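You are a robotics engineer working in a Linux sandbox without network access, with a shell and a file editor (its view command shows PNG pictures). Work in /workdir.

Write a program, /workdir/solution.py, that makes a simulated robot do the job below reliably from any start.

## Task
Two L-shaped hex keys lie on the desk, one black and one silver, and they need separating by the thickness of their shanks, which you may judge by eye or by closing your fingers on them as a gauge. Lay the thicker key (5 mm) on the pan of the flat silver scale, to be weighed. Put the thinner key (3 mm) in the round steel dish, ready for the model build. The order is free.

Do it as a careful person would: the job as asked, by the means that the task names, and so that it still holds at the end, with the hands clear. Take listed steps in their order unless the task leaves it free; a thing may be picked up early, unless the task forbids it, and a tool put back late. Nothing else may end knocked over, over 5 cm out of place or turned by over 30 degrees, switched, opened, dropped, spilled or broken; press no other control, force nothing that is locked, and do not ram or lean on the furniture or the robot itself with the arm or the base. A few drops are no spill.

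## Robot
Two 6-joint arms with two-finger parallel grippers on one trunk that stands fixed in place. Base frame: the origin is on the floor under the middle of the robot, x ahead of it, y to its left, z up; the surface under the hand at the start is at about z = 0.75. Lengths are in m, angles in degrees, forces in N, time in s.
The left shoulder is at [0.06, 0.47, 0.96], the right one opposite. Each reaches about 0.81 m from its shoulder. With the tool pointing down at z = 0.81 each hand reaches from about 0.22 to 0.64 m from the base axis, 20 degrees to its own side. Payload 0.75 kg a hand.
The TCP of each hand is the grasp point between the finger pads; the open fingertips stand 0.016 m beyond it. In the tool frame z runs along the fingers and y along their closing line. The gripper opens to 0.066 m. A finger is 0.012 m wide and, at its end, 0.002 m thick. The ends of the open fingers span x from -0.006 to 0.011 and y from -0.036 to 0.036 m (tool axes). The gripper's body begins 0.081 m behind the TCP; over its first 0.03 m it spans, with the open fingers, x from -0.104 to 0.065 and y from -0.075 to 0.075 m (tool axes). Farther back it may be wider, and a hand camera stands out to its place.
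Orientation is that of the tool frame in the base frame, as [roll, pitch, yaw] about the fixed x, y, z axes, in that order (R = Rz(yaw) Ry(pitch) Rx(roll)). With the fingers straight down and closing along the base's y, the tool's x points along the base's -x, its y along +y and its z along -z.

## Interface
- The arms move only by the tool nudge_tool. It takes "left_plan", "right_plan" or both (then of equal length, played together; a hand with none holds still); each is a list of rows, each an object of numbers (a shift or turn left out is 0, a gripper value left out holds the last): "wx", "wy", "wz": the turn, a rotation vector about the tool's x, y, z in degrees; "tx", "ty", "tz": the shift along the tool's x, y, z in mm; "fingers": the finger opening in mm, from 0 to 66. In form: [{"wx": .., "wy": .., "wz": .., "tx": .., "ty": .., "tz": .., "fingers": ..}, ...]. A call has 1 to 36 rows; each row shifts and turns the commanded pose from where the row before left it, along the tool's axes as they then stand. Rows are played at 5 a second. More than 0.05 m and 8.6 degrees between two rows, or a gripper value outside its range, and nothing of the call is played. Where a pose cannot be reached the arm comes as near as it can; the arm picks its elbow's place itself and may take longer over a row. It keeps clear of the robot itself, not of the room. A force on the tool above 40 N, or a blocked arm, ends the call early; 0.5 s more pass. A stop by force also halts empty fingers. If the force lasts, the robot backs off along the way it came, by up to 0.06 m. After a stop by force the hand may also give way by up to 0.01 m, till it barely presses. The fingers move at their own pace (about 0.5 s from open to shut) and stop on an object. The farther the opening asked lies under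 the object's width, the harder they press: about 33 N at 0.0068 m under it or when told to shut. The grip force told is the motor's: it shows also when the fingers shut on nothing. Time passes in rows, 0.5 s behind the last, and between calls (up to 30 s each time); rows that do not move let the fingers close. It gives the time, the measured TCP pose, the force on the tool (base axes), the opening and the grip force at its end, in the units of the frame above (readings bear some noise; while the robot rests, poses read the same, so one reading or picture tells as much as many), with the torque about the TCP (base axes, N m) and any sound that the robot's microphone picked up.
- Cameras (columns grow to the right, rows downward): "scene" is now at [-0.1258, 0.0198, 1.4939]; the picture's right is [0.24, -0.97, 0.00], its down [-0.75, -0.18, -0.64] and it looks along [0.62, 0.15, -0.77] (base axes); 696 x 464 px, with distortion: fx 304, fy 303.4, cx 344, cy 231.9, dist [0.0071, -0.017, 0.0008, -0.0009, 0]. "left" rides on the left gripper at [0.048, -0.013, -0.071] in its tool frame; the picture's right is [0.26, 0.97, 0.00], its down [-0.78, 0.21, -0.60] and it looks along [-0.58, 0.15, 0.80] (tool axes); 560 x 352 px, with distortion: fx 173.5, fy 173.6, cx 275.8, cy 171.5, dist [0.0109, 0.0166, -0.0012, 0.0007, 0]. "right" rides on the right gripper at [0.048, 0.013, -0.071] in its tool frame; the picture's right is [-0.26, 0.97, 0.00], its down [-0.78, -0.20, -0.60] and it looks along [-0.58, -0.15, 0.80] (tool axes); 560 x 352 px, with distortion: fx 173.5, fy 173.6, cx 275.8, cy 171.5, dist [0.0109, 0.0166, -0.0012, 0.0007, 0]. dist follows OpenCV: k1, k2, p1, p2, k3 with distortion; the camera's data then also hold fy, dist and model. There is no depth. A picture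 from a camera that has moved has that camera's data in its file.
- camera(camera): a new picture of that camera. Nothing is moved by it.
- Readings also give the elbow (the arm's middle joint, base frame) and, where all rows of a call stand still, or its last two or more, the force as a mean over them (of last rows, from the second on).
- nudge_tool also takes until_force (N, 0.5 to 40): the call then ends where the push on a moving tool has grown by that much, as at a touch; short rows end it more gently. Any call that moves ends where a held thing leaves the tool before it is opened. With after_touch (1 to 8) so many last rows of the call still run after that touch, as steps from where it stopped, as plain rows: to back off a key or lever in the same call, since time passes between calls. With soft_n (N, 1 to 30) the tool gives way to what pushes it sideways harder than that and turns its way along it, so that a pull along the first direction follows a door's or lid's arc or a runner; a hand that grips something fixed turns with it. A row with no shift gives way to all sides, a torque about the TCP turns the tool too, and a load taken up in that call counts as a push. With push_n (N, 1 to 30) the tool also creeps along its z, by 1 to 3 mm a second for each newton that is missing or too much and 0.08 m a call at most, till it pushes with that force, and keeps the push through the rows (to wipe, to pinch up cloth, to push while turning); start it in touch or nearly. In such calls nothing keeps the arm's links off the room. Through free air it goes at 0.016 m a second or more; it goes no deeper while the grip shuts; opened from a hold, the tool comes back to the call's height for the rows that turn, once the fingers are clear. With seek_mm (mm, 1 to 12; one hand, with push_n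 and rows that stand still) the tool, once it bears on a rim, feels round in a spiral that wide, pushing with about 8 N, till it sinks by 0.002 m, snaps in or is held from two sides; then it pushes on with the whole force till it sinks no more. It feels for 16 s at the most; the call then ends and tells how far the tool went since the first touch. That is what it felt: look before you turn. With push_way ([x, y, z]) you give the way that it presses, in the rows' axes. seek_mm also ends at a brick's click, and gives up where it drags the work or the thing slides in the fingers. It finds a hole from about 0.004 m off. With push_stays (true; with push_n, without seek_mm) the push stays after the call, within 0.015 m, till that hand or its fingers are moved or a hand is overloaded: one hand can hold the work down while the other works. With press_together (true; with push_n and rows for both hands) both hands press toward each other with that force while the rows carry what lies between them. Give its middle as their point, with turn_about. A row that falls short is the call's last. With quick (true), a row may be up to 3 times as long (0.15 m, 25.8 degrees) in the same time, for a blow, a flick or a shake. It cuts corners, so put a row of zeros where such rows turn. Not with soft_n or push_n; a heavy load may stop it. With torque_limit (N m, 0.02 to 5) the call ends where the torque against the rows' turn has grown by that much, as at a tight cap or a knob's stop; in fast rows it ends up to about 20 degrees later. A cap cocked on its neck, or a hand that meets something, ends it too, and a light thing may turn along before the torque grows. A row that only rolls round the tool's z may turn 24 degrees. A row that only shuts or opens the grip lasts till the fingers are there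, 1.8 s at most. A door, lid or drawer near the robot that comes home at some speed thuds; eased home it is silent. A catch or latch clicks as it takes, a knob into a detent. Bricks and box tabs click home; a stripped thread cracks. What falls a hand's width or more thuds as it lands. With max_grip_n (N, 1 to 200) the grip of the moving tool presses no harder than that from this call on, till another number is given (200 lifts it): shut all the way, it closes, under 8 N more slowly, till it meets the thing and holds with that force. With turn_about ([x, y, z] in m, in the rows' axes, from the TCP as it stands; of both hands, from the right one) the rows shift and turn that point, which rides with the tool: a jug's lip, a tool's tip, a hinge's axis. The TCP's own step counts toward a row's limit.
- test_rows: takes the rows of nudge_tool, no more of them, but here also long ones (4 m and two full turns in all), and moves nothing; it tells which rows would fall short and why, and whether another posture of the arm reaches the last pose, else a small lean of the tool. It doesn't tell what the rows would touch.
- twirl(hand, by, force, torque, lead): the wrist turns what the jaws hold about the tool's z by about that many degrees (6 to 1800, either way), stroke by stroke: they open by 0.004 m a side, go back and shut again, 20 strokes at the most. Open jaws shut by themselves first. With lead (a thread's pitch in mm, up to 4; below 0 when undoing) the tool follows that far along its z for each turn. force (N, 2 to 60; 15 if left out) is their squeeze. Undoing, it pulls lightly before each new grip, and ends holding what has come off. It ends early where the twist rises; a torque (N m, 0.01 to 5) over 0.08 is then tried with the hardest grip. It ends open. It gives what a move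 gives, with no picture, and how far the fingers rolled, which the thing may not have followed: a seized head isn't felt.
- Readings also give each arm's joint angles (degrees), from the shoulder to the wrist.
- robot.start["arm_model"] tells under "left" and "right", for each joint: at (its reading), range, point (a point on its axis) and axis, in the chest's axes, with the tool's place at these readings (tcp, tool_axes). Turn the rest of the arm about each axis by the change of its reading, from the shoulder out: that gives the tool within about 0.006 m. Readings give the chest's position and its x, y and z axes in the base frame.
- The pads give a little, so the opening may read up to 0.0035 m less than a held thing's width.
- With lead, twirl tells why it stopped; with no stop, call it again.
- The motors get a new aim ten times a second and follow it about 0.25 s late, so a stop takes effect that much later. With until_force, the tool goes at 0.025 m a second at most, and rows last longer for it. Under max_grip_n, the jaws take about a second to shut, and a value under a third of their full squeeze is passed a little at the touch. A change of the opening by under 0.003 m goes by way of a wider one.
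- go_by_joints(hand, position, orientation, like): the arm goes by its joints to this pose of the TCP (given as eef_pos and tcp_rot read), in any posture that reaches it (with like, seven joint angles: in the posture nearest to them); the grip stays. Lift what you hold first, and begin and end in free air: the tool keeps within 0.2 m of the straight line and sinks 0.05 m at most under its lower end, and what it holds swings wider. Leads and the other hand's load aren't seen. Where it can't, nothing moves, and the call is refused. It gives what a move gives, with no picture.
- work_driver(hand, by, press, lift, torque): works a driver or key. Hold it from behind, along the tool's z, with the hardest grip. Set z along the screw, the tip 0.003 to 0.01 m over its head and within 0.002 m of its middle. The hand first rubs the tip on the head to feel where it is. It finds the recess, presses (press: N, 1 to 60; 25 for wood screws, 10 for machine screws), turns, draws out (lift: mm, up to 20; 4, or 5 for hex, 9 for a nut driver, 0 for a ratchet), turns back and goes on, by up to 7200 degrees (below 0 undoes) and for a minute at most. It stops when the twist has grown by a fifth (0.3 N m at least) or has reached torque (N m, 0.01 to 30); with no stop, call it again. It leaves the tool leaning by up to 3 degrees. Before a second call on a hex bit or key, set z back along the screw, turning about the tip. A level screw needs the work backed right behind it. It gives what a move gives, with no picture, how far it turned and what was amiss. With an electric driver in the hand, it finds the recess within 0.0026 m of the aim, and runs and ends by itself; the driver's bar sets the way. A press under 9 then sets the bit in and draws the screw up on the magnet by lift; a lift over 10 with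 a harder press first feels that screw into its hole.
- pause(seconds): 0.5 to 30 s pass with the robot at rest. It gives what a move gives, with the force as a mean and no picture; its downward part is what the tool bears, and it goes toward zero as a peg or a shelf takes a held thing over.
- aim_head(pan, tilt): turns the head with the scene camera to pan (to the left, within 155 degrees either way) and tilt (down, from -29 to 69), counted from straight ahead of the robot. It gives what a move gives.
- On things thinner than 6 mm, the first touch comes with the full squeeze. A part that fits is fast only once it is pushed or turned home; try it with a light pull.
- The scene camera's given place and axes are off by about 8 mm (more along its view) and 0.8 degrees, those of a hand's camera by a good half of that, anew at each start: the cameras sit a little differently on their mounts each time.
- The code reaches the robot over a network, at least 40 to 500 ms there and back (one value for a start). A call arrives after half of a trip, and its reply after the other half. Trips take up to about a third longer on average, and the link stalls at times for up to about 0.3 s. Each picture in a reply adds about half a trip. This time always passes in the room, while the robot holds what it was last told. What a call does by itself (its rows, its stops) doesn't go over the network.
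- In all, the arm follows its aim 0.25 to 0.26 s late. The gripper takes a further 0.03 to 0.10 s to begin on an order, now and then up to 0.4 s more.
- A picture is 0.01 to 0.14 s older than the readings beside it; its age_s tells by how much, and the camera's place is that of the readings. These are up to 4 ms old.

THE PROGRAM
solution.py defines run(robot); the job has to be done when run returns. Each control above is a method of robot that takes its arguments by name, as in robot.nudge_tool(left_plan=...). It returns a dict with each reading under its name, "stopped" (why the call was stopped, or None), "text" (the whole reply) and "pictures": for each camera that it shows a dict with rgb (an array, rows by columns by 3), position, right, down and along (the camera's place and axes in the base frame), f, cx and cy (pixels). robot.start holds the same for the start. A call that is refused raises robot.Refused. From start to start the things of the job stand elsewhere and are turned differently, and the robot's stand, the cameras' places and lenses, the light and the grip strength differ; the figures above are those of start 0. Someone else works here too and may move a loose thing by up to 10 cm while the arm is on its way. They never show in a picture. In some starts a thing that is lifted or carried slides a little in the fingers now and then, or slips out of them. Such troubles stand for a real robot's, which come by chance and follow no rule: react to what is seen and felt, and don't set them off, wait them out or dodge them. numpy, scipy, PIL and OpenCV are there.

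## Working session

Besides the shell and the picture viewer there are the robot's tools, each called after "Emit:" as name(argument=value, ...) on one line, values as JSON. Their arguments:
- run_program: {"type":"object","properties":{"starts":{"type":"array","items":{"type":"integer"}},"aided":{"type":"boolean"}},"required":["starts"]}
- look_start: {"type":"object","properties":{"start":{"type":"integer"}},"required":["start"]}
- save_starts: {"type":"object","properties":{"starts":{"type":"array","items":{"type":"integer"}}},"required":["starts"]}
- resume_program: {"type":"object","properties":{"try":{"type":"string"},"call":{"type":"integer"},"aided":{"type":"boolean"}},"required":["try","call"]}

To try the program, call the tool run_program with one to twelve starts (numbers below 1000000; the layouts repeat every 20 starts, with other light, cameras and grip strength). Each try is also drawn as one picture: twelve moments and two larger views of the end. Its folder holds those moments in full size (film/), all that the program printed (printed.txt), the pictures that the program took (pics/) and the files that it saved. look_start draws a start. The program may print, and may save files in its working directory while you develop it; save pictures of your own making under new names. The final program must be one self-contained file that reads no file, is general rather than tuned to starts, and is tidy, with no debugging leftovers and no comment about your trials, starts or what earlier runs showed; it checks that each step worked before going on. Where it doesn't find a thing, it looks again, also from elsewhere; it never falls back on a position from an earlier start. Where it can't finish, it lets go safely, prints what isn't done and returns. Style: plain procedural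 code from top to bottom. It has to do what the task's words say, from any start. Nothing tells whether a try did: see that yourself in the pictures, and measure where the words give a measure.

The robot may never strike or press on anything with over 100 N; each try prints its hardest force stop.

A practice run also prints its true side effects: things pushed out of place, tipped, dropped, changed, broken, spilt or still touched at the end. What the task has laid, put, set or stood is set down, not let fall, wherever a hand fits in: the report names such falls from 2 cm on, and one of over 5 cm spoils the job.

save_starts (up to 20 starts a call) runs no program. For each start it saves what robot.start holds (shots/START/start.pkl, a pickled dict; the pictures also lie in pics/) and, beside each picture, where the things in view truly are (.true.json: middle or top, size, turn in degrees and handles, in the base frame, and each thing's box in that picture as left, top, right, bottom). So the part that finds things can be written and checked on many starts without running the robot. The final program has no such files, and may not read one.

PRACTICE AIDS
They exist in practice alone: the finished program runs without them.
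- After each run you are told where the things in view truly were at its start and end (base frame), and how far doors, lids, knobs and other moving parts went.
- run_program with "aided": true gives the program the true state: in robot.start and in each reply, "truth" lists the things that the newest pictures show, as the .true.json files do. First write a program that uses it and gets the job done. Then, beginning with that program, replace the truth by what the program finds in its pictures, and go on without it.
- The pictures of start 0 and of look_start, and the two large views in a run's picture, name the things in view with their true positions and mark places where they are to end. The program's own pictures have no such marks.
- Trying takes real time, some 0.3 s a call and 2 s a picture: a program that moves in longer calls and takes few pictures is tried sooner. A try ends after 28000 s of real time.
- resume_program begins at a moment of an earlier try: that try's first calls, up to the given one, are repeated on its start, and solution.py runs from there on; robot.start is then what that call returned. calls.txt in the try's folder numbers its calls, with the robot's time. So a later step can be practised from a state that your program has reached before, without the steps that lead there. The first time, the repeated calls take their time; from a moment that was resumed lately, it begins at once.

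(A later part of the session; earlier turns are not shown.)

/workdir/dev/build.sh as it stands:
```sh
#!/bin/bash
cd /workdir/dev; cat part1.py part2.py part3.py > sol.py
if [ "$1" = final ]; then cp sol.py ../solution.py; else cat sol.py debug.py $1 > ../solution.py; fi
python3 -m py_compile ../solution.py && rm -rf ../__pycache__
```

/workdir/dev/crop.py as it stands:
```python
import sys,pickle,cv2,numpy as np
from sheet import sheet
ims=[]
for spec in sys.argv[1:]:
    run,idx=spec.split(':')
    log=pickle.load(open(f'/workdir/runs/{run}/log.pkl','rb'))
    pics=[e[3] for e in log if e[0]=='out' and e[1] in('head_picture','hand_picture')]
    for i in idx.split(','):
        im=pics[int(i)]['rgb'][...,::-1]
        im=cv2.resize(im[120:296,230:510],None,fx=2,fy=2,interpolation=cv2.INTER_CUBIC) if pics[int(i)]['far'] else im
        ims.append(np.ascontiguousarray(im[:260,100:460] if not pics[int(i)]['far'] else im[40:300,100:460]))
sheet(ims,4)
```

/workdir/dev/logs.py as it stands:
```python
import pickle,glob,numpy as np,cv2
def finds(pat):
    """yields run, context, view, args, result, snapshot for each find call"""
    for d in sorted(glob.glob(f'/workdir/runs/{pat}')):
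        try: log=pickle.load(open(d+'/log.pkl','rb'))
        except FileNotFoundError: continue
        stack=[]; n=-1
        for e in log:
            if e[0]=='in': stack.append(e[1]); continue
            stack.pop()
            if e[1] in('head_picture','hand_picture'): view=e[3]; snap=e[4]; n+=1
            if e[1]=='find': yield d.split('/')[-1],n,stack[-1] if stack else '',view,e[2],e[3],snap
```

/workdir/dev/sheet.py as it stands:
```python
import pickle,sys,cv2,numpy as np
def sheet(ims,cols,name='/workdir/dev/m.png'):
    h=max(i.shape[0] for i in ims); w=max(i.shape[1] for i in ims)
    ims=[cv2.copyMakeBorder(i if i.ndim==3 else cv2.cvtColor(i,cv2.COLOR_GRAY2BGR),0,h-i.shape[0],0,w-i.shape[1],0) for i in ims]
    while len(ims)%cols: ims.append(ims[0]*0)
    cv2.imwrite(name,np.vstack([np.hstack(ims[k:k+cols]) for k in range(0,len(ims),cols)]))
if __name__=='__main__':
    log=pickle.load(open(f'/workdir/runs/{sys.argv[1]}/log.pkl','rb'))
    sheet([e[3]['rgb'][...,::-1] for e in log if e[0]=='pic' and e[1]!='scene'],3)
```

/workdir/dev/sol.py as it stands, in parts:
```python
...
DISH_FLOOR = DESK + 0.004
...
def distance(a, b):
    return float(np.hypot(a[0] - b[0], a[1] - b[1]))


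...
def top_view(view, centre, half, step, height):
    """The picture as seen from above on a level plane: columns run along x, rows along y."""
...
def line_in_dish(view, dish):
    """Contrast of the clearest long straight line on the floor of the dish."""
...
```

Emit:
run_program(starts=[81,82,83,84], aided=true)

```text
start 81: the program ran to its end; ended at 970 s after 704 calls; force stops 0; side effects: none; picture: runs/015_start81/film.png
truly, at the start (base frame, m): 5 mm black hex key middle [0.246, 0.159, 0.752], turned -133.0 degrees; parts scale pan top [0.508, 0.17, 0.768], turned -90.0 degrees; 3 mm silver hex key middle [0.392, -0.078, 0.751], turned 28.0 degrees; steel parts dish middle [0.494, -0.142, 0.76], turned -75.0 degrees; parts scale tare button middle [0.404, 0.115, 0.769], slid to -0.0 (shut 0.0, open 0.002); parts scale middle [0.49, 0.17, 0.759], turned -90.0 degrees; steel washer middle [0.484, -0.118, 0.755], turned -35.0 degrees; steel washer middle [0.505, -0.116, 0.755], turned -75.0 degrees; small screwdriver middle [0.586, 0.414, 0.758], turned 7.0 degrees; hub carrier middle [0.518, -0.364, 0.766], turned -70.0 degrees; drive shaft middle [0.578, -0.29, 0.753], turned -94.0 degrees; drive shaft middle [0.6, -0.29, 0.753], turned -84.0 degrees; hub carrier middle [0.517, -0.412, 0.766], turned -120.0 degrees; thread lock tube middle [0.679, 0.338, 0.756], turned 39.0 degrees
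truly, at the end (base frame, m): 5 mm black hex key middle [0.246, 0.159, 0.752], turned -133.0 degrees; parts scale pan top [0.508, 0.17, 0.768], turned -90.0 degrees; 3 mm silver hex key middle [0.495, -0.141, 0.756], turned -38.0 degrees; steel parts dish middle [0.495, -0.142, 0.76], turned -75.0 degrees; wheel nut middle [0.515, -0.365, 0.78], turned -70.0 degrees; drive shaft middle [0.578, -0.29, 0.753], turned -94.0 degrees; drive shaft middle [0.6, -0.29, 0.753], turned -84.0 degrees; wheel nut middle [0.515, -0.41, 0.78], turned -120.0 degrees; hub carrier middle [0.518, -0.364, 0.766], turned -70.0 degrees; model rear wing middle [0.69, -0.3, 0.781], turned -6.0 degrees; tester switch middle [0.59, -0.44, 0.78], slid to 0.0 (shut 0.0, open 0.01); hub carrier middle [0.517, -0.412, 0.766], turned -120.0 degrees; tester knob middle [0.62, -0.445, 0.782], turned to 45.0 degrees (shut 0.0, open 135.0); nine volt battery middle [0.669, -0.429, 0.778], turned -90.0 degrees; servo tester middle [0.631, -0.445, 0.763], turned -90.0 degrees; shock absorber rod middle [0.542, -0.465, 0.757], slid to -0.0 (shut 0.0, open 0.011)
truly, parts that move: parts scale tare button slides from 0 (shut) to 2 (open) mm: -0 at the start, -0 to -0 on the way, -0 at the end; shock absorber rod slides from 0 (shut) to 11 (open) mm: -0 at the start, -0 to -0 on the way, -0 at the end; tester switch slides from 0 (shut) to 10 (open) mm: 0 at the start, 0 to 0 on the way, 0 at the end; tester knob turns from 0 (shut) to 135 (open) degrees: 45 at the start, 45 to 45 on the way, 45 at the end; servo arm turns from -70 (shut) to 70 (open) degrees: 20 at the start, 20 to 20 on the way, 20 at the end
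Holding the thin key; the fingers read 2.0 mm.
HARNESS drop 0 at [ 452. -183.] out 8 heading 3 t=40.6
Holding the thin key; the fingers read 2.0 mm.
HARNESS recovered in 1 goes t=97.6
The thin key is not to be seen.
The thin key is not to be seen.
The thin key is not to be seen.
The thin key is not to be seen.
The thin key is not to be seen.
The thin key is not to be seen.
The thin key is not to be seen.
The thin key is not to be seen.
The thin key is not to be seen.
The thin key is not to be seen.
The thin key is not to be seen.
The thin key is not to be seen.
The thin key is not to be seen.
HARNESS stuck

start 82: the program ran to its end; ended at 1296 s after 777 calls; force stops 0; side effects: 3 mm silver hex key was let fall 3 cm into its place; picture: runs/015_start82/film.png
truly, at the start (base frame, m): 5 mm black hex key middle [0.336, 0.236, 0.752], turned 123.0 degrees; parts scale pan top [0.558, 0.12, 0.768], turned -90.0 degrees; 3 mm silver hex key middle [0.384, -0.097, 0.751], turned 108.0 degrees; steel parts dish middle [0.526, -0.078, 0.76], turned 172.0 degrees; steel washer middle [0.545, -0.099, 0.755], turned 172.0 degrees; steel washer middle [0.552, -0.079, 0.755], turned -148.0 degrees; parts scale tare button middle [0.454, 0.065, 0.769], slid to -0.0 (shut 0.0, open 0.002); parts scale middle [0.54, 0.12, 0.759], turned -90.0 degrees; drive shaft middle [0.628, -0.34, 0.753], turned -94.0 degrees; hub carrier middle [0.568, -0.414, 0.766], turned -70.0 degrees; drive shaft middle [0.65, -0.34, 0.753], turned -84.0 degrees; small screwdriver middle [0.636, 0.364, 0.758], turned 7.0 degrees; gearbox cover middle [0.738, -0.132, 0.761], turned 176.0 degrees; hub carrier middle [0.567, -0.462, 0.766], turned -120.0 degrees; model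 rear wing middle [0.74, -0.35, 0.781], turned -6.0 degrees
truly, at the end (base frame, m): 5 mm black hex key middle [0.338, 0.238, 0.752], turned 120.0 degrees; parts scale pan top [0.558, 0.12, 0.768], turned -90.0 degrees; 3 mm silver hex key middle [0.517, -0.058, 0.764], turned -73.0 degrees; steel parts dish middle [0.526, -0.078, 0.76], turned 172.0 degrees; wheel nut middle [0.565, -0.415, 0.78], turned -70.0 degrees; wheel nut middle [0.565, -0.46, 0.78], turned -120.0 degrees; hub carrier middle [0.568, -0.414, 0.766], turned -70.0 degrees; drive shaft middle [0.628, -0.34, 0.753], turned -94.0 degrees; drive shaft middle [0.65, -0.34, 0.753], turned -84.0 degrees; tester switch middle [0.64, -0.49, 0.78], slid to 0.0 (shut 0.0, open 0.01); hub carrier middle [0.567, -0.462, 0.766], turned -120.0 degrees; model rear wing middle [0.74, -0.35, 0.781], turned -6.0 degrees; tester knob middle [0.67, -0.495, 0.782], turned to 45.0 degrees (shut 0.0, open 135.0); nine volt battery middle [0.719, -0.479, 0.778], turned -90.0 degrees; shock absorber rod middle [0.592, -0.515, 0.757], slid to -0.0 (shut 0.0, open 0.011); model shock absorber middle [0.567, -0.515, 0.757], turned -90.0 degrees
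truly, parts that move: parts scale tare button slides from 0 (shut) to 2 (open) mm: -0 at the start, -0 to -0 on the way, -0 at the end; tester knob turns from 0 (shut) to 135 (open) degrees: 45 at the start, 45 to 45 on the way, 45 at the end; right suspension arm turns from 0 (shut) to 22 (open) degrees: -0 at the start, -0 to -0 on the way, -0 at the end; tester switch slides from 0 (shut) to 10 (open) mm: 0 at the start, 0 to 0 on the way, 0 at the end; shock absorber rod slides from 0 (shut) to 11 (open) mm: -0 at the start, -0 to -0 on the way, -0 at the end; top desk cabinet drawer slides from 0 (shut) to 315 (open) mm: 0 at the start, 0 to 0 on the way, 0 at the end
Holding the thin key; the fingers read 1.9 mm.
HARNESS drop 0 at [ 485. -100.] out -3 heading -7 t=54.6
HARNESS recovered in 0 goes t=65.3
The thin key is not to be seen.
The thin key is not to be seen.
The thin key is not to be seen.
The thin key is not to be seen.
The thin key is not to be seen.
The thin key is not to be seen.
No good grip on the thin key.
The thin key is not to be seen.
The thin key is not to be seen.
The thin key is not to be seen.
The thin key is not to be seen.
The thin key is not to be seen.
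The thin key is not to be seen.
HARNESS stuck

start 83: the program ran to its end; ended at 1551 s after 852 calls; force stops 0; side effects: none; picture: runs/015_start83/film.png
truly, at the start (base frame, m): 5 mm black hex key middle [0.37, -0.019, 0.752], turned 147.0 degrees; parts scale pan top [0.558, 0.12, 0.768], turned -90.0 degrees; 3 mm silver hex key middle [0.384, -0.189, 0.751], turned -161.0 degrees; steel parts dish middle [0.537, -0.137, 0.76], turned -121.0 degrees; parts scale tare button middle [0.454, 0.065, 0.769], slid to -0.0 (shut 0.0, open 0.002); parts scale middle [0.54, 0.12, 0.759], turned -90.0 degrees; hub carrier middle [0.568, -0.414, 0.766], turned -70.0 degrees; drive shaft middle [0.628, -0.34, 0.753], turned -94.0 degrees; hub carrier middle [0.567, -0.462, 0.766], turned -120.0 degrees; drive shaft middle [0.65, -0.34, 0.753], turned -84.0 degrees; model shock absorber middle [0.567, -0.515, 0.757], turned -90.0 degrees; tester switch middle [0.64, -0.49, 0.78], slid to 0.0 (shut 0.0, open 0.01); shock absorber rod middle [0.592, -0.515, 0.757], slid to -0.0 (shut 0.0, open 0.011); model rear wing middle [0.74, -0.35, 0.781], turned -6.0 degrees; model shock absorber middle [0.566, -0.55, 0.757], turned -90.0 degrees; tester knob middle [0.67, -0.495, 0.782], turned to 45.0 degrees (shut 0.0, open 135.0)
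truly, at the end (base frame, m): 5 mm black hex key middle [0.37, -0.019, 0.752], turned 147.0 degrees; parts scale pan top [0.558, 0.12, 0.768], turned -90.0 degrees; 3 mm silver hex key middle [0.545, -0.145, 0.756], turned 90.0 degrees; steel parts dish middle [0.544, -0.148, 0.76], turned -120.0 degrees; wheel nut middle [0.565, -0.415, 0.78], turned -70.0 degrees; hub carrier middle [0.568, -0.414, 0.766], turned -70.0 degrees; wheel nut middle [0.565, -0.46, 0.78], turned -120.0 degrees; drive shaft middle [0.628, -0.34, 0.753], turned -94.0 degrees; hub carrier middle [0.567, -0.462, 0.766], turned -120.0 degrees; drive shaft middle [0.65, -0.34, 0.753], turned -84.0 degrees; tester switch middle [0.64, -0.49, 0.78], slid to 0.0 (shut 0.0, open 0.01); model shock absorber middle [0.567, -0.515, 0.757], turned -90.0 degrees; shock absorber rod middle [0.592, -0.515, 0.757], slid to -0.0 (shut 0.0, open 0.011); tester knob middle [0.67, -0.495, 0.782], turned to 45.0 degrees (shut 0.0, open 135.0); model rear wing middle [0.74, -0.35, 0.781], turned -6.0 degrees; model shock absorber middle [0.566, -0.55, 0.757], turned -90.0 degrees
truly, parts that move: parts scale tare button slides from 0 (shut) to 2 (open) mm: -0 at the start, -0 to -0 on the way, -0 at the end; tester switch slides from 0 (shut) to 10 (open) mm: 0 at the start, 0 to 0 on the way, 0 at the end; shock absorber rod slides from 0 (shut) to 11 (open) mm: -0 at the start, -0 to -0 on the way, -0 at the end; tester knob turns from 0 (shut) to 135 (open) degrees: 45 at the start, 45 to 45 on the way, 45 at the end; right suspension arm turns from 0 (shut) to 22 (open) degrees: -0 at the start, -0 to -0 on the way, -0 at the end
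Holding the thin key; the fingers read 2.0 mm.
HARNESS drop 0 at [ 494. -124.] out -0 heading 21 t=56.4
HARNESS recovered in 0 goes t=67.8
No good grip on the thin key.
Holding the thin key; the fingers read 2.0 mm.
HARNESS drop 1 at [ 493. -141.] out 5 heading 58 t=179.6
Holding the thin key; the fingers read 2.0 mm.
HARNESS recovered in 1 goes t=259.5
The thin key is not to be seen.
The thin key is not to be seen.
The thin key is not to be seen.
The thin key is not to be seen.
The thin key is not to be seen.
The thin key is not to be seen.
The thin key is not to be seen.
The thin key is not to be seen.
The thin key is not to be seen.
The thin key is not to be seen.
The thin key is not to be seen.
The thin key is not to be seen.
The thin key is not to be seen.
HARNESS stuck

start 84: the program ran to its end; ended at 1341 s after 858 calls; force stops 0; side effects: none; picture: runs/015_start84/film.png
truly, at the start (base frame, m): 5 mm black hex key middle [0.302, 0.241, 0.752], turned -178.0 degrees; parts scale pan top [0.508, 0.17, 0.768], turned -90.0 degrees; 3 mm silver hex key middle [0.315, 0.003, 0.751], turned -129.0 degrees; steel parts dish middle [0.463, 0.006, 0.76], turned 170.0 degrees; steel washer middle [0.482, -0.016, 0.755], turned 170.0 degrees; steel washer middle [0.489, 0.005, 0.755], turned -150.0 degrees; parts scale tare button middle [0.404, 0.115, 0.769], slid to -0.0 (shut 0.0, open 0.002); parts scale middle [0.49, 0.17, 0.759], turned -90.0 degrees; small screwdriver middle [0.586, 0.414, 0.758], turned 7.0 degrees; drive shaft middle [0.578, -0.29, 0.753], turned -94.0 degrees; gearbox cover middle [0.688, -0.082, 0.761], turned 176.0 degrees; drive shaft middle [0.6, -0.29, 0.753], turned -84.0 degrees; thread lock tube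 middle [0.679, 0.338, 0.756], turned 39.0 degrees; hub carrier middle [0.518, -0.364, 0.766], turned -70.0 degrees; art brush middle [0.615, 0.53, 0.755], turned 2.0 degrees; art brush middle [0.6, 0.558, 0.755], turned -1.0 degrees
truly, at the end (base frame, m): 5 mm black hex key middle [0.31, 0.249, 0.752], turned -144.0 degrees; parts scale pan top [0.508, 0.17, 0.768], turned -90.0 degrees; 3 mm silver hex key middle [0.465, 0.068, 0.772], turned -74.0 degrees; steel parts dish middle [0.463, 0.006, 0.76], turned 170.0 degrees; wheel nut middle [0.515, -0.365, 0.78], turned -70.0 degrees; wheel nut middle [0.515, -0.41, 0.78], turned -120.0 degrees; hub carrier middle [0.518, -0.364, 0.766], turned -70.0 degrees; hub carrier middle [0.517, -0.412, 0.766], turned -120.0 degrees; drive shaft middle [0.578, -0.29, 0.753], turned -94.0 degrees; drive shaft middle [0.6, -0.29, 0.753], turned -84.0 degrees; tester switch middle [0.599, -0.447, 0.78], slid to 0.0 (shut 0.0, open 0.01); model shock absorber middle [0.517, -0.465, 0.757], turned -90.0 degrees; shock absorber rod middle [0.542, -0.465, 0.757], slid to -0.0 (shut 0.0, open 0.011); tester knob middle [0.629, -0.451, 0.782], turned to 45.0 degrees (shut 0.0, open 135.0); model rear wing middle [0.69, -0.3, 0.781], turned -6.0 degrees; model shock absorber middle [0.517, -0.5, 0.757], turned -90.0 degrees
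truly, parts that move: parts scale tare button slides from 0 (shut) to 2 (open) mm: -0 at the start, -0 to -0 on the way, -0 at the end; shock absorber rod slides from 0 (shut) to 11 (open) mm: -0 at the start, -0 to -0 on the way, -0 at the end; tester knob turns from 0 (shut) to 135 (open) degrees: 45 at the start, 45 to 45 on the way, 45 at the end; right suspension arm turns from 0 (shut) to 22 (open) degrees: -0 at the start, -0 to -0 on the way, -0 at the end; tester switch slides from 0 (shut) to 10 (open) mm: 0 at the start, 0 to 0 on the way, 0 at the end; servo arm turns from -70 (shut) to 70 (open) degrees: 20 at the start, 20 to 20 on the way, 20 at the end
Holding the thin key; the fingers read 2.1 mm.
HARNESS drop 0 at [458.  56.] out 16 heading -71 t=55.1
HARNESS recovered in 0 goes t=69.7
No good grip on the thin key.
No good grip on the thin key.
No good grip on the thin key.
No good grip on the thin key.
No good grip on the thin key.
No good grip on the thin key.
No good grip on the thin key.
The thin key is not to be seen.
The thin key is not to be seen.
The thin key is not to be seen.
The thin key is not to be seen.
No good grip on the thin key.
The thin key is not to be seen.
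HARNESS stuck
```

```bash
cd /workdir/dev; python3 show.py 015_start84 1 - 0 200 | cut -c1-200 | head -60; echo; python3 show.py 015_start82 1 - 0 80 | cut -c1-200 | head -30; echo;  python3 show.py 015_start83 1 - 0 262 | cut -c1-200 | head -70
```

```text
  pic0  head | dish 0.30 (453,4) -102
  pic1  left [432.2  31.4 888.7 -49.3] | dish 0.42 (464,-8) -95
  pic2 deliver head | dish 0.29 (453,3) 6
  pic3 deliver left [430.5  28.4 886.8 -49.4] | dish 0.42 (464,-8) 114
  pic3 deliver left [430.5  28.4 886.8 -49.4] | thick 0.90 (297,256) -180 ; thin 0.72 (298,8) 52
  pic4 deliver left [293.6  17.3 867.7 -62.6] | thin 0.72 (306,-6) 46 ; thin 0.33 (201,-27) 84
  pic5 line_up left [ 310.2   -0.1  796.8 -133.7] | thin 0.60 (302,-3) 46
  pic6 line_up left [ 303.8    1.1  767.3 -134.7] | thin 0.50 (302,-6) 47
  touch 3.1: 755.5/4 753.2/4 753.1/7 753.1/10 F [-5.0, 11.7, 13.6] pose [ 304.6   -1.9  753.1 -134.7    0.1   -0.1]
  drawn to [ 305.8   -3.9  753.  -134.7    0.5   -0.6]
 pick_up left True t=45.6 w=2.1
  carry z 39 41 40 41 True w=2.1
deliver thin False t=55.1
  pic7 deliver head | dish 0.25 (457,-10) 113
  pic8 deliver head | dish 0.27 (460,-7) -123
  pic9 deliver head | dish 0.27 (455,-14) 10
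  pic10 deliver right [437.6 -28.7 889.6  48.9] | dish 0.40 (458,-8) 121
  line 0.0180
deliver thin True t=69.7
  pic11 deliver head | dish 0.28 (456,-9) -133
  pic12 deliver right [434.4 -34.9 892.7  49. ] | dish 0.39 (457,-8) -130
  pic12 deliver right [434.4 -34.9 892.7  49. ] | thick 0.90 (300,242) -180 ; thick 0.58 (622,-428) -180
  pic13 deliver head | thick 0.89 (301,245) -179 ; thin 0.51 (257,213) 92
  pic14 deliver head | thick 0.88 (299,239) -179 ; thick 0.60 (620,-432) 180
  pic15 deliver left [434.8  84.8 954.8 -45.6] | thin 0.39 (505,-6) 85 ; thin 0.37 (464,53) 99
  pic16 deliver left [452.6  67.7 881.9 -45.7] | thin 0.39 (463,51) 101 ; thin 0.23 (551,62) -5
  pic17 deliver left [433.9  87.2 979.3 -45.8] | thin 0.40 (467,51) 99 ; thin 0.24 (517,-3) 108
  pic18 deliver right [ 559.9 -457.4  867.8    1.1] | thick 0.48 (617,-482) 177 ; thin 0.40 (680,-516) 22
  pic19 deliver right [ 548.9 -459.8  965.7    1.1] | thick 0.47 (611,-476) 179 ; thick 0.41 (626,-402) -2
  pic20 deliver left [246.4 226.6 870.3 -51.9] | thick 0.76 (307,237) 175 ; thin 0.54 (261,212) 89
  pic21 deliver left [240.9 234.8 980.4 -52.3] | thick 0.76 (313,237) 176 ; thin 0.55 (266,210) 87
  pic22 deliver right [ 578.4 -313.7  870.5   16.4] | thin 0.47 (572,-290) 85 ; thick 0.44 (617,-412) -180
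  pic23 deliver right [ 555.8 -321.1  974.2   16.7] | thin 0.46 (586,-289) 95 ; thick 0.42 (611,-413) 179
  pic24 deliver left [318.4 120.2 948.1 -53.4] | thin 0.61 (338,242) 178 ; thick 0.43 (203,19) -97
  pic25 deliver left [328.8 252.  866.9 -39.2] | thin 0.75 (295,252) -180 ; thin 0.38 (261,224) 87
  pic26 line_up left [293.2 251.1 804.3   0.4] | thin 0.82 (289,248) 180
  pic27 line_up left [284.8 247.5 782.7   0. ] | thin 0.81 (289,246) -180
free spot [312. -52.]
  touch -0.1: 755.5/6 752.6/6 750.1/7 749.9/10 F [-2.8, 3.5, 24.8] pose [282.9 247.7 749.9  -0.1   0.    0.4]
 pick_up left False t=160.5 w=12.9
deliver thin False t=160.5
  pic28 deliver head | dish 0.29 (456,-9) -91
  pic29 deliver right [436.8 -36.  891.7  49. ] | dish 0.39 (456,-8) -94
  pic29 deliver right [436.8 -36.  891.7  49. ] | thick 0.89 (301,245) -174 ; thick 0.54 (620,-428) 179
  pic30 deliver head | thick 0.88 (302,248) -174 ; thin 0.49 (260,213) 96
  pic31 deliver head | thick 0.88 (299,242) -174 ; thick 0.60 (620,-432) 180
  pic32 deliver left [438.5  81.2 945.4 -45.5] | thin 0.34 (503,-19) 69 ; thin 0.33 (464,51) 99
  pic33 deliver right [ 558.3 -457.5  866.1    1.3] | thick 0.46 (619,-482) 178 ; thin 0.38 (679,-516) 22
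  pic34 deliver right [ 550.6 -458.9  968.     1. ] | thick 0.40 (629,-402) -2 ; thin 0.39 (678,-512) 23
  pic35 deliver left [250.5 224.5 868.9 -51.4] | thick 0.76 (308,241) -180 ; thin 0.54 (264,213) 91

  pic0  head | dish 0.38 (533,-95) -75
  pic1  right [ 510.6 -115.4  890.9   38. ] | dish 0.52 (530,-87) -165
  pic2 deliver head | dish 0.38 (534,-95) 53
  pic3 deliver right [ 511.6 -116.   887.3   38. ] | dish 0.51 (530,-86) -94
  pic3 deliver right [ 511.6 -116.   887.3   38. ] | thick 0.73 (359,233) 122 ; thin 0.63 (400,-109) -72
  pic4 deliver right [ 395.  -118.7  871.8   46.5] | thin 0.76 (399,-102) -67
  pic5 line_up right [ 401.6 -107.2  802.4  112.8] | thin 0.75 (398,-98) -67
  pic6 line_up right [ 399.2 -102.5  766.7  113.3] | thin 0.69 (396,-97) -67
  touch -1.2: 751.7/8 749.0/9 748.8/12 748.8/15 F [-8.8, -9.7, 14.4] pose [ 398.7 -103.2  748.8  113.1   -0.1   -0.3]
  drawn to [ 400.9 -100.7  748.7  113.5    0.2    0.3]
 pick_up right True t=42.3 w=1.9
  carry z 36 35 36 37 37 True w=1.9
deliver thin False t=54.6
  pic7 deliver head | dish 0.37 (530,-83) -2
  pic8 deliver right [ 503.5 -105.2  891.6   39. ] | dish 0.50 (530,-84) -24
  line 0.0406
deliver thin True t=65.3
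  pic9 deliver head | dish 0.37 (530,-83) -128
  pic10 deliver right [ 504.8 -106.6  892.3   39. ] | dish 0.53 (530,-84) -173
  pic10 deliver right [ 504.8 -106.6  892.3   39. ] | thick 0.74 (354,247) 122 ; thick 0.54 (687,-479) 178
  pic11 deliver head | thick 0.84 (353,246) 122 ; thin 0.47 (304,269) 29

  pic0  head | dish 0.31 (576,-141) -76
  pic1  right [ 547.4 -159.3  888.8   32. ] | dish 0.47 (537,-130) 165
  pic2 deliver head | dish 0.30 (576,-141) 40
  pic3 deliver right [ 547.3 -160.   887.9   32.4] | dish 0.46 (536,-130) 154
  pic3 deliver right [ 547.3 -160.   887.9   32.4] | thick 0.87 (409,-6) 147 ; thin 0.70 (413,-185) 21
  pic4 deliver right [ 404.9 -193.5  873.6   39. ] | thin 0.74 (379,-173) 13 ; thin 0.30 (417,-194) 109
  pic5 line_up right [ 385.5 -172.   802.3   13.5] | thin 0.76 (378,-180) 12
  pic6 line_up right [ 383.1 -177.6  769.9   12.9] | thin 0.60 (379,-182) 12
  touch 1.7: 755.4/7 752.2/6 751.7/9 751.7/12 F [-5.5, -5.6, 17.6] pose [ 383.6 -178.4  751.7   12.8    0.2    0. ]
  drawn to [ 384.7 -175.   751.3   12.4    0.8    0.7]
 pick_up right True t=46.4 w=2.0
  carry z 40 38 38 37 True w=2.0
deliver thin False t=56.4
  pic7 deliver head | dish 0.28 (544,-139) -35
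  pic8 deliver right [ 522.8 -154.   887.6   34. ] | dish 0.42 (535,-134) 159
  line 0.0174
deliver thin True t=67.8
  pic9 deliver head | dish 0.28 (545,-139) -38
  pic10 deliver right [ 524.  -154.1  887.3   34.1] | dish 0.43 (535,-134) -29
  pic10 deliver right [ 524.  -154.1  887.3   34.1] | thick 0.88 (376,-3) 147 ; thin 0.50 (319,-2) 55
  pic11 deliver head | thick 0.88 (372,-5) 147 ; thin 0.51 (316,-5) 54
  pic12 deliver head | thick 0.88 (377,1) 147 ; thin 0.52 (321,1) 55
  pic13 deliver right [ 469.6 -141.2  946.6   38.5] | thick 0.90 (384,13) 140 ; thin 0.60 (329,18) 53
  pic14 deliver right [ 485.9 -143.2  872.4   37.6] | thin 0.49 (500,-138) 5 ; thin 0.32 (402,2) -36
  pic15 line_up right [ 481.  -140.1  802.6    5.6] | thin 0.40 (503,-147) 8
  pic16 line_up right [ 480.  -140.   784.8    5.5] | thin 0.48 (504,-148) 12
  pic17 line_up right [ 486.5 -151.2  783.    11.7] | thin 0.42 (504,-144) 7
  touch 21.3: 775.1/6 771.9/6 771.6/9 771.3/11 F [-2.4, -1.3, 11.3] pose [ 486.8 -150.9  771.3   11.8    0.1    0. ]
 pick_up right False t=114.2 w=13.0
deliver thin False t=114.2
  pic18 deliver head | dish 0.30 (548,-140) -36
  pic19 deliver right [ 527.6 -154.7  886.4   33.7] | dish 0.45 (540,-135) -128
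  pic19 deliver right [ 527.6 -154.7  886.4   33.7] | thick 0.87 (376,-3) 147 ; thin 0.50 (320,1) 50
  pic20 deliver head | thick 0.87 (371,-6) 147 ; thin 0.49 (316,-2) 51
  pic21 deliver head | thick 0.88 (377,1) 147 ; thin 0.52 (321,1) 55
  pic22 deliver right [ 470.6 -142.9  947.    38.2] | thick 0.90 (384,14) 140 ; thin 0.61 (329,21) 51
  pic23 deliver right [ 492.5 -145.   872.9   37.1] | thin 0.51 (504,-140) 6
  pic24 line_up right [ 517.9 -138.2  799.4    6.7] | thin 0.54 (512,-145) 9
  pic25 line_up right [ 527.4 -141.8  782.1    9. ] | thin 0.53 (513,-144) 8
  touch 6.0: 761.5/7 757.2/5 756.2/7 756.0/10 F [-4.8, -4.4, 9.2] pose [ 530.8 -140.7  756.     9.1    3.5    0.7]
  drawn to [ 530.4 -140.9  755.3    8.9    3.5    0.7]
 pick_up right True t=169.9 w=2.0
  carry z 37 44 46 47 True w=2.0
deliver thin False t=179.6
  pic26 deliver head | dish 0.32 (551,-150) 34
  pic27 deliver right [ 531.5 -163.5  891.2   33. ] | dish 0.40 (543,-144) 89
  line 0.0103
  pic27 deliver right [ 531.5 -163.5  891.2   33. ] | thick 0.87 (376,-3) 147 ; thin 0.54 (502,-186) -78
  pic28 deliver right [ 492.8 -190.1  874.8   32.9] | thin 0.60 (497,-178) -85
  pic29 line_up right [ 486.1 -207.3  804.4    9.6] | thin 0.56 (501,-186) -87
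  pic30 line_up right [ 489.5 -214.7  783.5    1.1] | thin 0.56 (503,-185) -85
  touch 1.4: 754.5/7 751.6/7 751.5/10 751.4/13 F [-2.9, -1.4, 14.5] pose [ 490.  -214.8  751.4    1.    -0.1    0.1]
  drawn to [ 455.6 -237.1  757.4    0.8    0.8    0.6]
 pick_up right True t=225.1 w=2.0
  carry z 38 38 36 True w=2.0
  pic31 lay right [ 533.7 -176.4  785.6   -5.8] | dish 0.45 (547,-150) 52
  touch 1.1: 757.8/6 755.3/7 755.2/9 755.1/12 F [0.3, 0.2, 10.9] pose [ 540.3 -178.9  755.1   -5.9    0.     0.1]
deliver thin False t=248.3
  pic32 deliver head | dish 0.30 (551,-150) 35 ; dish 0.22 (680,-506) 172
  pic33 deliver right [ 528.6 -165.8  887.9   32.9] | dish 0.45 (542,-145) 142
  line 0.0920
deliver thin True t=259.5
```

```bash
cd /workdir/dev; python3 crop.py 015_start84:10,15,16,17 015_start82:8 015_start83:8,14,27; python3 -c "
import cv2;i=cv2.imread('m.png');cv2.imwrite('m.png',cv2.resize(i,None,fx=1.4,fy=1.4,interpolation=cv2.INTER_CUBIC))"
```

```text
(no output)
```

View /workdir/dev/m.png

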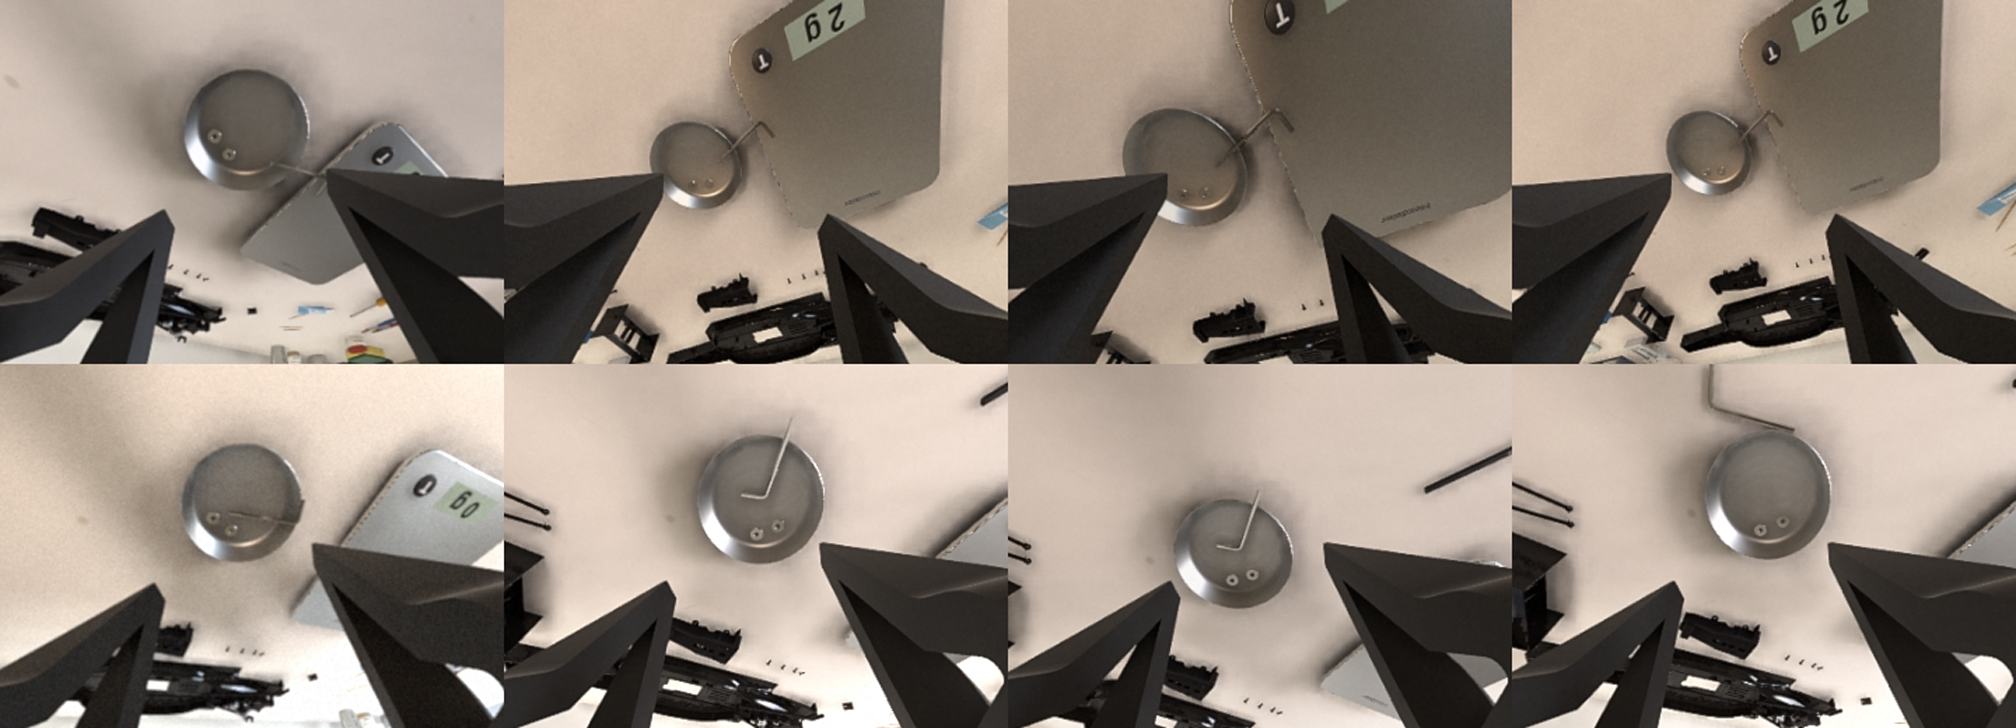

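```bash
cd /workdir/dev; for s in 82 84; do echo == $s; python3 show.py 015_start$s 1 | grep -B4 -A1 -E "touch|stopped" | cut -c1-170 | tail -75; done; cat t_dish.py
```

```text
== 82
  pic3 deliver right [ 511.6 -116.   887.3   38. ] | thick 0.73 (359,233) 122 ; thin 0.63 (400,-109) -72
  pic4 deliver right [ 395.  -118.7  871.8   46.5] | thin 0.76 (399,-102) -67
  pic5 line_up right [ 401.6 -107.2  802.4  112.8] | thin 0.75 (398,-98) -67
  pic6 line_up right [ 399.2 -102.5  766.7  113.3] | thin 0.69 (396,-97) -67
  touch -1.2: 751.7/8 749.0/9 748.8/12 748.8/15 F [-8.8, -9.7, 14.4] pose [ 398.7 -103.2  748.8  113.1   -0.1   -0.3]
  drawn to [ 400.9 -100.7  748.7  113.5    0.2    0.3]
--
  pic183 deliver left [362.  230.2 887.2 -38.7] | thin 0.74 (351,250) 118 ; thin 0.53 (306,262) 31
  pic184 line_up left [349.5 250.5 800.3 -62.7] | thin 0.79 (345,248) 117
  pic185 line_up left [341.9 252.5 783.1 -63. ] | thin 0.74 (345,247) 117
free spot [339. -37.]
  touch -0.9: 753.7/5 750.6/5 749.3/7 749.1/10 F [-3.5, 3.4, 21.8] pose [341.8 253.3 749.1 -63.   -0.    0.1]
 pick_up left False t=747.5 w=12.6
== 84
  pic3 deliver left [430.5  28.4 886.8 -49.4] | thick 0.90 (297,256) -180 ; thin 0.72 (298,8) 52
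  pic4 deliver left [293.6  17.3 867.7 -62.6] | thin 0.72 (306,-6) 46 ; thin 0.33 (201,-27) 84
  pic5 line_up left [ 310.2   -0.1  796.8 -133.7] | thin 0.60 (302,-3) 46
  pic6 line_up left [ 303.8    1.1  767.3 -134.7] | thin 0.50 (302,-6) 47
  touch 3.1: 755.5/4 753.2/4 753.1/7 753.1/10 F [-5.0, 11.7, 13.6] pose [ 304.6   -1.9  753.1 -134.7    0.1   -0.1]
  drawn to [ 305.8   -3.9  753.  -134.7    0.5   -0.6]
--
  pic25 deliver left [328.8 252.  866.9 -39.2] | thin 0.75 (295,252) -180 ; thin 0.38 (261,224) 87
  pic26 line_up left [293.2 251.1 804.3   0.4] | thin 0.82 (289,248) 180
  pic27 line_up left [284.8 247.5 782.7   0. ] | thin 0.81 (289,246) -180
free spot [312. -52.]
  touch -0.1: 755.5/6 752.6/6 750.1/7 749.9/10 F [-2.8, 3.5, 24.8] pose [282.9 247.7 749.9  -0.1   0.    0.4]
 pick_up left False t=160.5 w=12.9
--
  pic40 deliver left [331.9 254.8 864.1 -38.2] | thin 0.74 (296,255) -175 ; thin 0.37 (264,223) 90
  pic41 line_up left [292.4 255.3 799.8   4.8] | thin 0.83 (290,249) -175
  pic42 line_up left [286.2 250.2 783.3   4.8] | thin 0.81 (290,248) -175
free spot [312. -52.]
  touch 0.1: 755.2/6 751.3/5 750.3/7 750.1/10 F [-6.0, 2.8, 26.8] pose [285.1 249.9 750.1   4.7   0.3   0.1]
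 pick_up left False t=241.3 w=12.6
--
  pic56 deliver left [327.7 256.6 871.1 -39.2] | thin 0.73 (296,253) -170 ; thin 0.38 (266,220) 94
  pic57 line_up left [292.5 253.4 801.1   9.9] | thin 0.83 (290,249) -170
  pic58 line_up left [283.2 248.8 781.6   9.7] | thin 0.80 (289,248) -171
free spot [312. -52.]
  touch -0.0: 756.0/6 752.1/5 750.2/6 750.0/9 F [-3.8, 2.8, 20.5] pose [282.3 247.4 750.    9.7   0.2  -0.1]
 pick_up left False t=322.3 w=12.9
--
  pic75 deliver left [326.9 258.2 868.1 -38.3] | thin 0.74 (295,255) -166 ; thin 0.39 (330,260) -164
  pic76 line_up left [292.2 255.6 801.1  14.5] | thin 0.82 (291,251) -166
  pic77 line_up left [287.  250.8 782.6  14. ] | thin 0.81 (288,250) -166
free spot [312. -52.]
  touch -0.0: 753.7/6 751.6/7 750.2/8 750.0/11 F [-2.8, 0.3, 26.4] pose [286.1 249.5 750.   13.9   0.2   0.3]
 pick_up left False t=420.2 w=12.6
--
  pic93 deliver left [328.7 262.7 874.9 -37.7] | thin 0.74 (294,256) -162 ; thin 0.38 (267,221) 96
  pic94 line_up left [288.5 255.5 803.   17.8] | thin 0.81 (289,251) -162
  pic95 line_up left [282.4 249.8 780.9  18.4] | thin 0.80 (288,250) -163
free spot [312. -52.]
  touch 0.4: 756.0/5 752.3/5 750.6/6 750.4/9 F [-4.2, 5.3, 18.9] pose [283.2 248.8 750.4  18.5  -0.2   0.3]
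 pick_up left False t=510.4 w=12.6
--
  pic111 deliver left [324.  264.7 865.5 -38. ] | thin 0.74 (294,255) -156 ; thin 0.38 (272,217) 109
  pic112 line_up left [288.  256.7 797.6  23.6] | thin 0.81 (288,251) -156
  pic113 line_up left [282.2 251.  781.8  23.8] | thin 0.81 (286,249) -157
free spot [312. -52.]
  touch 0.2: 754.8/4 751.9/4 750.4/6 750.2/8 F [-4.9, 6.1, 23.2] pose [283.6 248.6 750.2  23.8  -0.    0.1]
 pick_up left False t=606.7 w=12.6
--
  pic142 deliver right [ 569.4 -487.4  963.8   -2.4] | thin 0.59 (605,-473) -180 ; thin 0.53 (613,-398) 179
  pic143 line_up right [ 598.3 -473.8  793.2    0.3] | thin 0.50 (614,-485) 177
  pic144 line_up right [ 609.9 -485.3  783.7   -3.6] | thin 0.52 (627,-486) 177
  pic145 line_up right [ 623.2 -486.   781.2   -3.5] | thin 0.57 (626,-486) 178
  touch 26.2: 776.4/5 776.3/8 776.2/11 F [2.0, -1.2, 12.2] pose [ 624.6 -487.3  776.2   -3.4   -0.4    0.2]
 pick_up right False t=742.1 w=12.9
--
  pic268 deliver left [326.1 266.5 875.6 -37.5] | thin 0.73 (293,254) -151 ; thin 0.38 (276,214) 112
  pic269 line_up left [287.3 255.2 797.6  28.5] | thin 0.81 (287,248) -151
  pic270 line_up left [281.4 245.9 781.6  29.4] | thin 0.77 (288,247) -152
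free spot [312. -52.]
  touch 0.1: 753.3/5 750.7/5 750.5/8 750.1/10 F [-0.5, 2.5, 27.7] pose [285.5 244.5 750.1  29.5   0.1  -0.3]
 pick_up left False t=1240.6 w=12.6
import sys
from sol import *
from logs import finds
def line_in_dish(view, dish):
    light = top_view(view, dish["at"], (0.05, 0.05), 0.001, DISH_FLOOR + 0.002)[0]
    detail = cv2.GaussianBlur(light, (0, 0), 0.7) - cv2.GaussianBlur(light, (0, 0), 2.0)
    along, across = np.meshgrid(np.arange(-20, 21), np.arange(-24, 24.1, 0.5))
    best = 0
    for angle, shift in itertools.product(range(0, 180, 2), (-9, 0, 9)):
        lines = sample(detail, 50 + (along + shift)[..., None] * unit(angle) + across[..., None] * unit(angle + 90))
        low, high = np.percentile(lines, (30, 70), axis=1)
        best = max(best, low.max(), -high.min())
    return best
seen=set(); res={0:[],1:[]}
for run,n,ctx,view,args,out,snap in finds(sys.argv[1]):
    if args[0]==('dish',) and not view['far'] and ctx!='lay' and out and (run!='007_start30' or run not in seen):
        seen.add(run); k=[o for o in snap['truth'] or [] if o['name'].startswith('3 mm')]; d=[o for o in snap['truth'] or [] if o['name'].startswith('steel parts')]
        inside=int(bool(k and d and distance(k[0]['centre'],d[0]['centre'])<.04))
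        print(run,n,inside,f'{line_in_dish(view,out[0]):.4f}')
```

```bash
cd /workdir/dev; cat logs.py; cat > mk_dish.py <<'E'
import pickle
from sol import *
from logs import finds
out_=[]; cnt={}
for g in ('004*','005*','006*','007*','008*','009*','010*','011*','012*','013*','014*','015*'):
  try:
    for run,n,ctx,view,args,out,snap in finds(g):
        if args[0]==('dish',) and not view['far'] and ctx!='lay' and out and snap.get('truth'):
            k=[o for o in snap['truth'] if o['name'].startswith('3 mm')]; d=[o for o in snap['truth'] if o['name'].startswith('steel parts')]
            if not d: continue
            dist=distance(k[0]['centre'],d[0]['centre']) if k else 9
            z=k[0]['centre'][2] if k else 0
            key=(run,round(dist,2)); cnt[key]=cnt.get(key,0)+1
            if cnt[key]>3: continue
            light=top_view(view,out[0]['at'],(0.06,0.06),0.001,DISH_FLOOR+0.002)[0]
            out_.append(dict(run=run,n=n,dist=dist,z=z,light=light,old=line_in_dish(view,out[0])))
  except Exception as e: print(g,repr(e))
pickle.dump(out_,open('dish.pkl','wb'))
for o in sorted(out_,key=lambda o:o['old']): print(o['run'],o['n'],f"{o['dist']:.3f} {o['z']:.3f} {o['old']:.4f}")
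E
./build.sh; python3 mk_dish.py 2>&1 | awk '{printf "%s | ", $0; if (NR%3==0) print ""}'
```

```text
import pickle,glob,numpy as np,cv2
def finds(pat):
    """yields run, context, view, args, result, snapshot for each find call"""
    for d in sorted(glob.glob(f'/workdir/runs/{pat}')):
        try: log=pickle.load(open(d+'/log.pkl','rb'))
        except FileNotFoundError: continue
        stack=[]; n=-1
        for e in log:
            if e[0]=='in': stack.append(e[1]); continue
            stack.pop()
            if e[1] in('head_picture','hand_picture'): view=e[3]; snap=e[4]; n+=1
            if e[1]=='find': yield d.split('/')[-1],n,stack[-1] if stack else '',view,e[2],e[3],snap
004* IndexError('pop from empty list') | 015_start81 8 0.072 0.751 0.0039 | 015_start81 1 0.120 0.751 0.0040 | 
015_start81 3 0.120 0.751 0.0041 | 006_start2 5 0.143 0.751 0.0044 | 007_start24 5 0.148 0.751 0.0045 | 
007_start21 6 0.120 0.751 0.0050 | 007_start38 8 0.178 0.751 0.0051 | 014_start79 5 0.094 0.751 0.0052 | 
010_start48 4 0.164 0.751 0.0053 | 014_start74 7 0.155 0.751 0.0054 | 015_start83 3 0.162 0.751 0.0055 | 
010_start51 6 0.130 0.751 0.0057 | 010_start46 6 0.129 0.751 0.0059 | 010_start49 6 0.107 0.751 0.0062 | 
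009_start21 4 0.120 0.751 0.0063 | 010_start52 6 0.133 0.751 0.0064 | 014_start77 6 0.113 0.751 0.0066 | 
009_start24 5 0.148 0.751 0.0069 | 010_start40 6 0.169 0.751 0.0069 | 015_start84 29 0.062 0.772 0.0069 | 
010_start47 6 0.173 0.751 0.0070 | 007_start36 8 0.112 0.751 0.0072 | 014_start78 6 0.178 0.751 0.0075 | 
007_start30 20 0.153 0.751 0.0075 | 007_start30 30 0.153 0.751 0.0077 | 009_start25 4 0.143 0.751 0.0081 | 
015_start82 1 0.143 0.751 0.0082 | 014_start62 6 0.143 0.751 0.0082 | 006_start7 5 0.173 0.751 0.0083 | 
014_start76 5 0.112 0.751 0.0084 | 009_start30 4 0.153 0.751 0.0086 | 010_start43 6 0.162 0.751 0.0089 | 
015_start82 3 0.143 0.751 0.0095 | 015_start83 1 0.162 0.751 0.0096 | 015_start84 3 0.148 0.751 0.0098 | 
015_start83 27 0.067 0.751 0.0103 | 015_start84 1 0.148 0.751 0.0108 | 014_start67 5 0.173 0.751 0.0110 | 
007_start24 17 0.220 0.751 0.0110 | 015_start83 10 0.035 0.768 0.0114 | 014_start75 6 0.111 0.751 0.0115 | 
014_start64 5 0.148 0.751 0.0124 | 007_start33 8 0.177 0.751 0.0124 | 006_start5 5 0.143 0.751 0.0128 | 
007_start30 8 0.153 0.751 0.0131 | 015_start84 12 0.062 0.772 0.0132 | 015_start83 19 0.034 0.767 0.0138 | 
015_start83 8 0.035 0.768 0.0174 | 015_start84 10 0.062 0.772 0.0180 | 014_start73 6 0.177 0.751 0.0193 | 
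009_start24 15 0.006 0.755 0.0204 | 015_start82 258 9.000 0.000 0.0221 | 015_start82 118 9.000 0.000 0.0237 | 
015_start82 10 0.022 0.764 0.0266 | 014_start64 16 0.004 0.755 0.0267 | 015_start81 16 0.001 0.756 0.0270 | 
006_start2 16 0.008 0.756 0.0272 | 014_start62 13 0.005 0.756 0.0274 | 015_start81 37 0.001 0.756 0.0284 | 
010_start49 13 0.002 0.755 0.0313 | 014_start78 13 0.004 0.755 0.0315 | 006_start7 16 0.005 0.756 0.0370 | 
009_start25 15 0.001 0.757 0.0372 | 015_start82 35 0.022 0.764 0.0372 | 014_start76 16 0.001 0.756 0.0383 | 
014_start73 13 0.004 0.755 0.0392 | 010_start51 31 0.007 0.756 0.0392 | 010_start40 14 0.001 0.755 0.0396 | 
014_start79 21 0.001 0.755 0.0403 | 015_start82 8 0.022 0.764 0.0406 | 010_start51 65 0.007 0.756 0.0416 | 
009_start30 16 0.005 0.755 0.0424 | 010_start48 21 0.002 0.755 0.0424 | 015_start81 14 0.001 0.756 0.0442 | 
007_start38 16 0.006 0.755 0.0446 | 007_start36 16 0.004 0.756 0.0451 | 014_start67 16 0.002 0.756 0.0475 | 
007_start33 18 0.002 0.755 0.0477 | 007_start21 17 0.004 0.755 0.0489 | 014_start79 14 0.001 0.755 0.0533 | 
014_start77 13 0.004 0.757 0.0586 | 009_start21 15 0.002 0.755 0.0587 | 010_start48 14 0.002 0.755 0.0622 | 
010_start51 42 0.007 0.756 0.0631 | 006_start5 16 0.000 0.757 0.0631 | 010_start43 13 0.004 0.755 0.0636 | 
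010_start52 13 0.001 0.755 0.0636 | 010_start47 13 0.002 0.756 0.0692 | 014_start74 14 0.005 0.755 0.0902 | 
015_start83 33 0.003 0.756 0.0920 | 010_start46 13 0.004 0.756 0.0993 | 015_start83 35 0.003 0.756 0.0993 | 
015_start83 62 0.003 0.756 0.1059 | 014_start75 13 0.004 0.755 0.1163 | 
```

```bash
cd /workdir/dev; python3 - <<'E'
import pickle,cv2,numpy as np
D=sorted(pickle.load(open('dish.pkl','rb')),key=lambda o:o['old'])
sel=[o for o in D if 0.0114<o['old']<0.038]
ims=[]
for o in sel[:30]:
    l=o['light']; m=np.median(l[40:80,40:80])
    im=np.clip(128+(l-m)*350,0,255).astype(np.uint8); im=cv2.cvtColor(cv2.resize(im,None,fx=2.2,fy=2.2,interpolation=cv2.INTER_CUBIC),cv2.COLOR_GRAY2BGR)
    cv2.putText(im,f"{o['run'][-7:]} {o['old']:.3f}",(3,14),0,0.5,(0,0,255) if o['dist']>0.03 else (0,160,0),2); ims.append(im)
while len(ims)%7: ims.append(ims[0]*0)
cv2.imwrite('m.png',np.vstack([np.hstack(ims[i:i+7]) for i in range(0,len(ims),7)]))
E
```

```text
Traceback (most recent call last):
  File "<stdin>", line 10, in <module>
ValueError: all the input array dimensions except for the concatenation axis must match exactly, but along dimension 1, the array at index 0 has size 1854 and the array at index 1 has size 1850
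```

View /workdir/dev/m.png

```text
read_image /workdir/dev/m.png failed: ret.returncode=1, ret.stderr=b'convert: the picture is 1680x19800 pixels; each side may be at most 4096\n'
```

```bash
cd /workdir/dev; python3 - <<'E'
import pickle,cv2,numpy as np
D=sorted(pickle.load(open('dish.pkl','rb')),key=lambda o:o['old'])
sel=[o for o in D if 0.0114<o['old']<0.038]
ims=[]
for o in sel[:28]:
    l=o['light'][:120,:120]; m=np.median(l[40:80,40:80])
    im=np.clip(128+(l-m)*350,0,255).astype(np.uint8); im=cv2.cvtColor(cv2.resize(im,None,fx=2,fy=2,interpolation=cv2.INTER_CUBIC),cv2.COLOR_GRAY2BGR)
    cv2.putText(im,f"{o['run'][-7:]} {o['old']:.3f}",(3,14),0,0.5,(0,0,255) if o['dist']>0.03 else (0,160,0),2); ims.append(im)
while len(ims)%7: ims.append(ims[0]*0)
cv2.imwrite('m.png',np.vstack([np.hstack(ims[i:i+7]) for i in range(0,len(ims),7)]))
E
```

```text
(no output)
```

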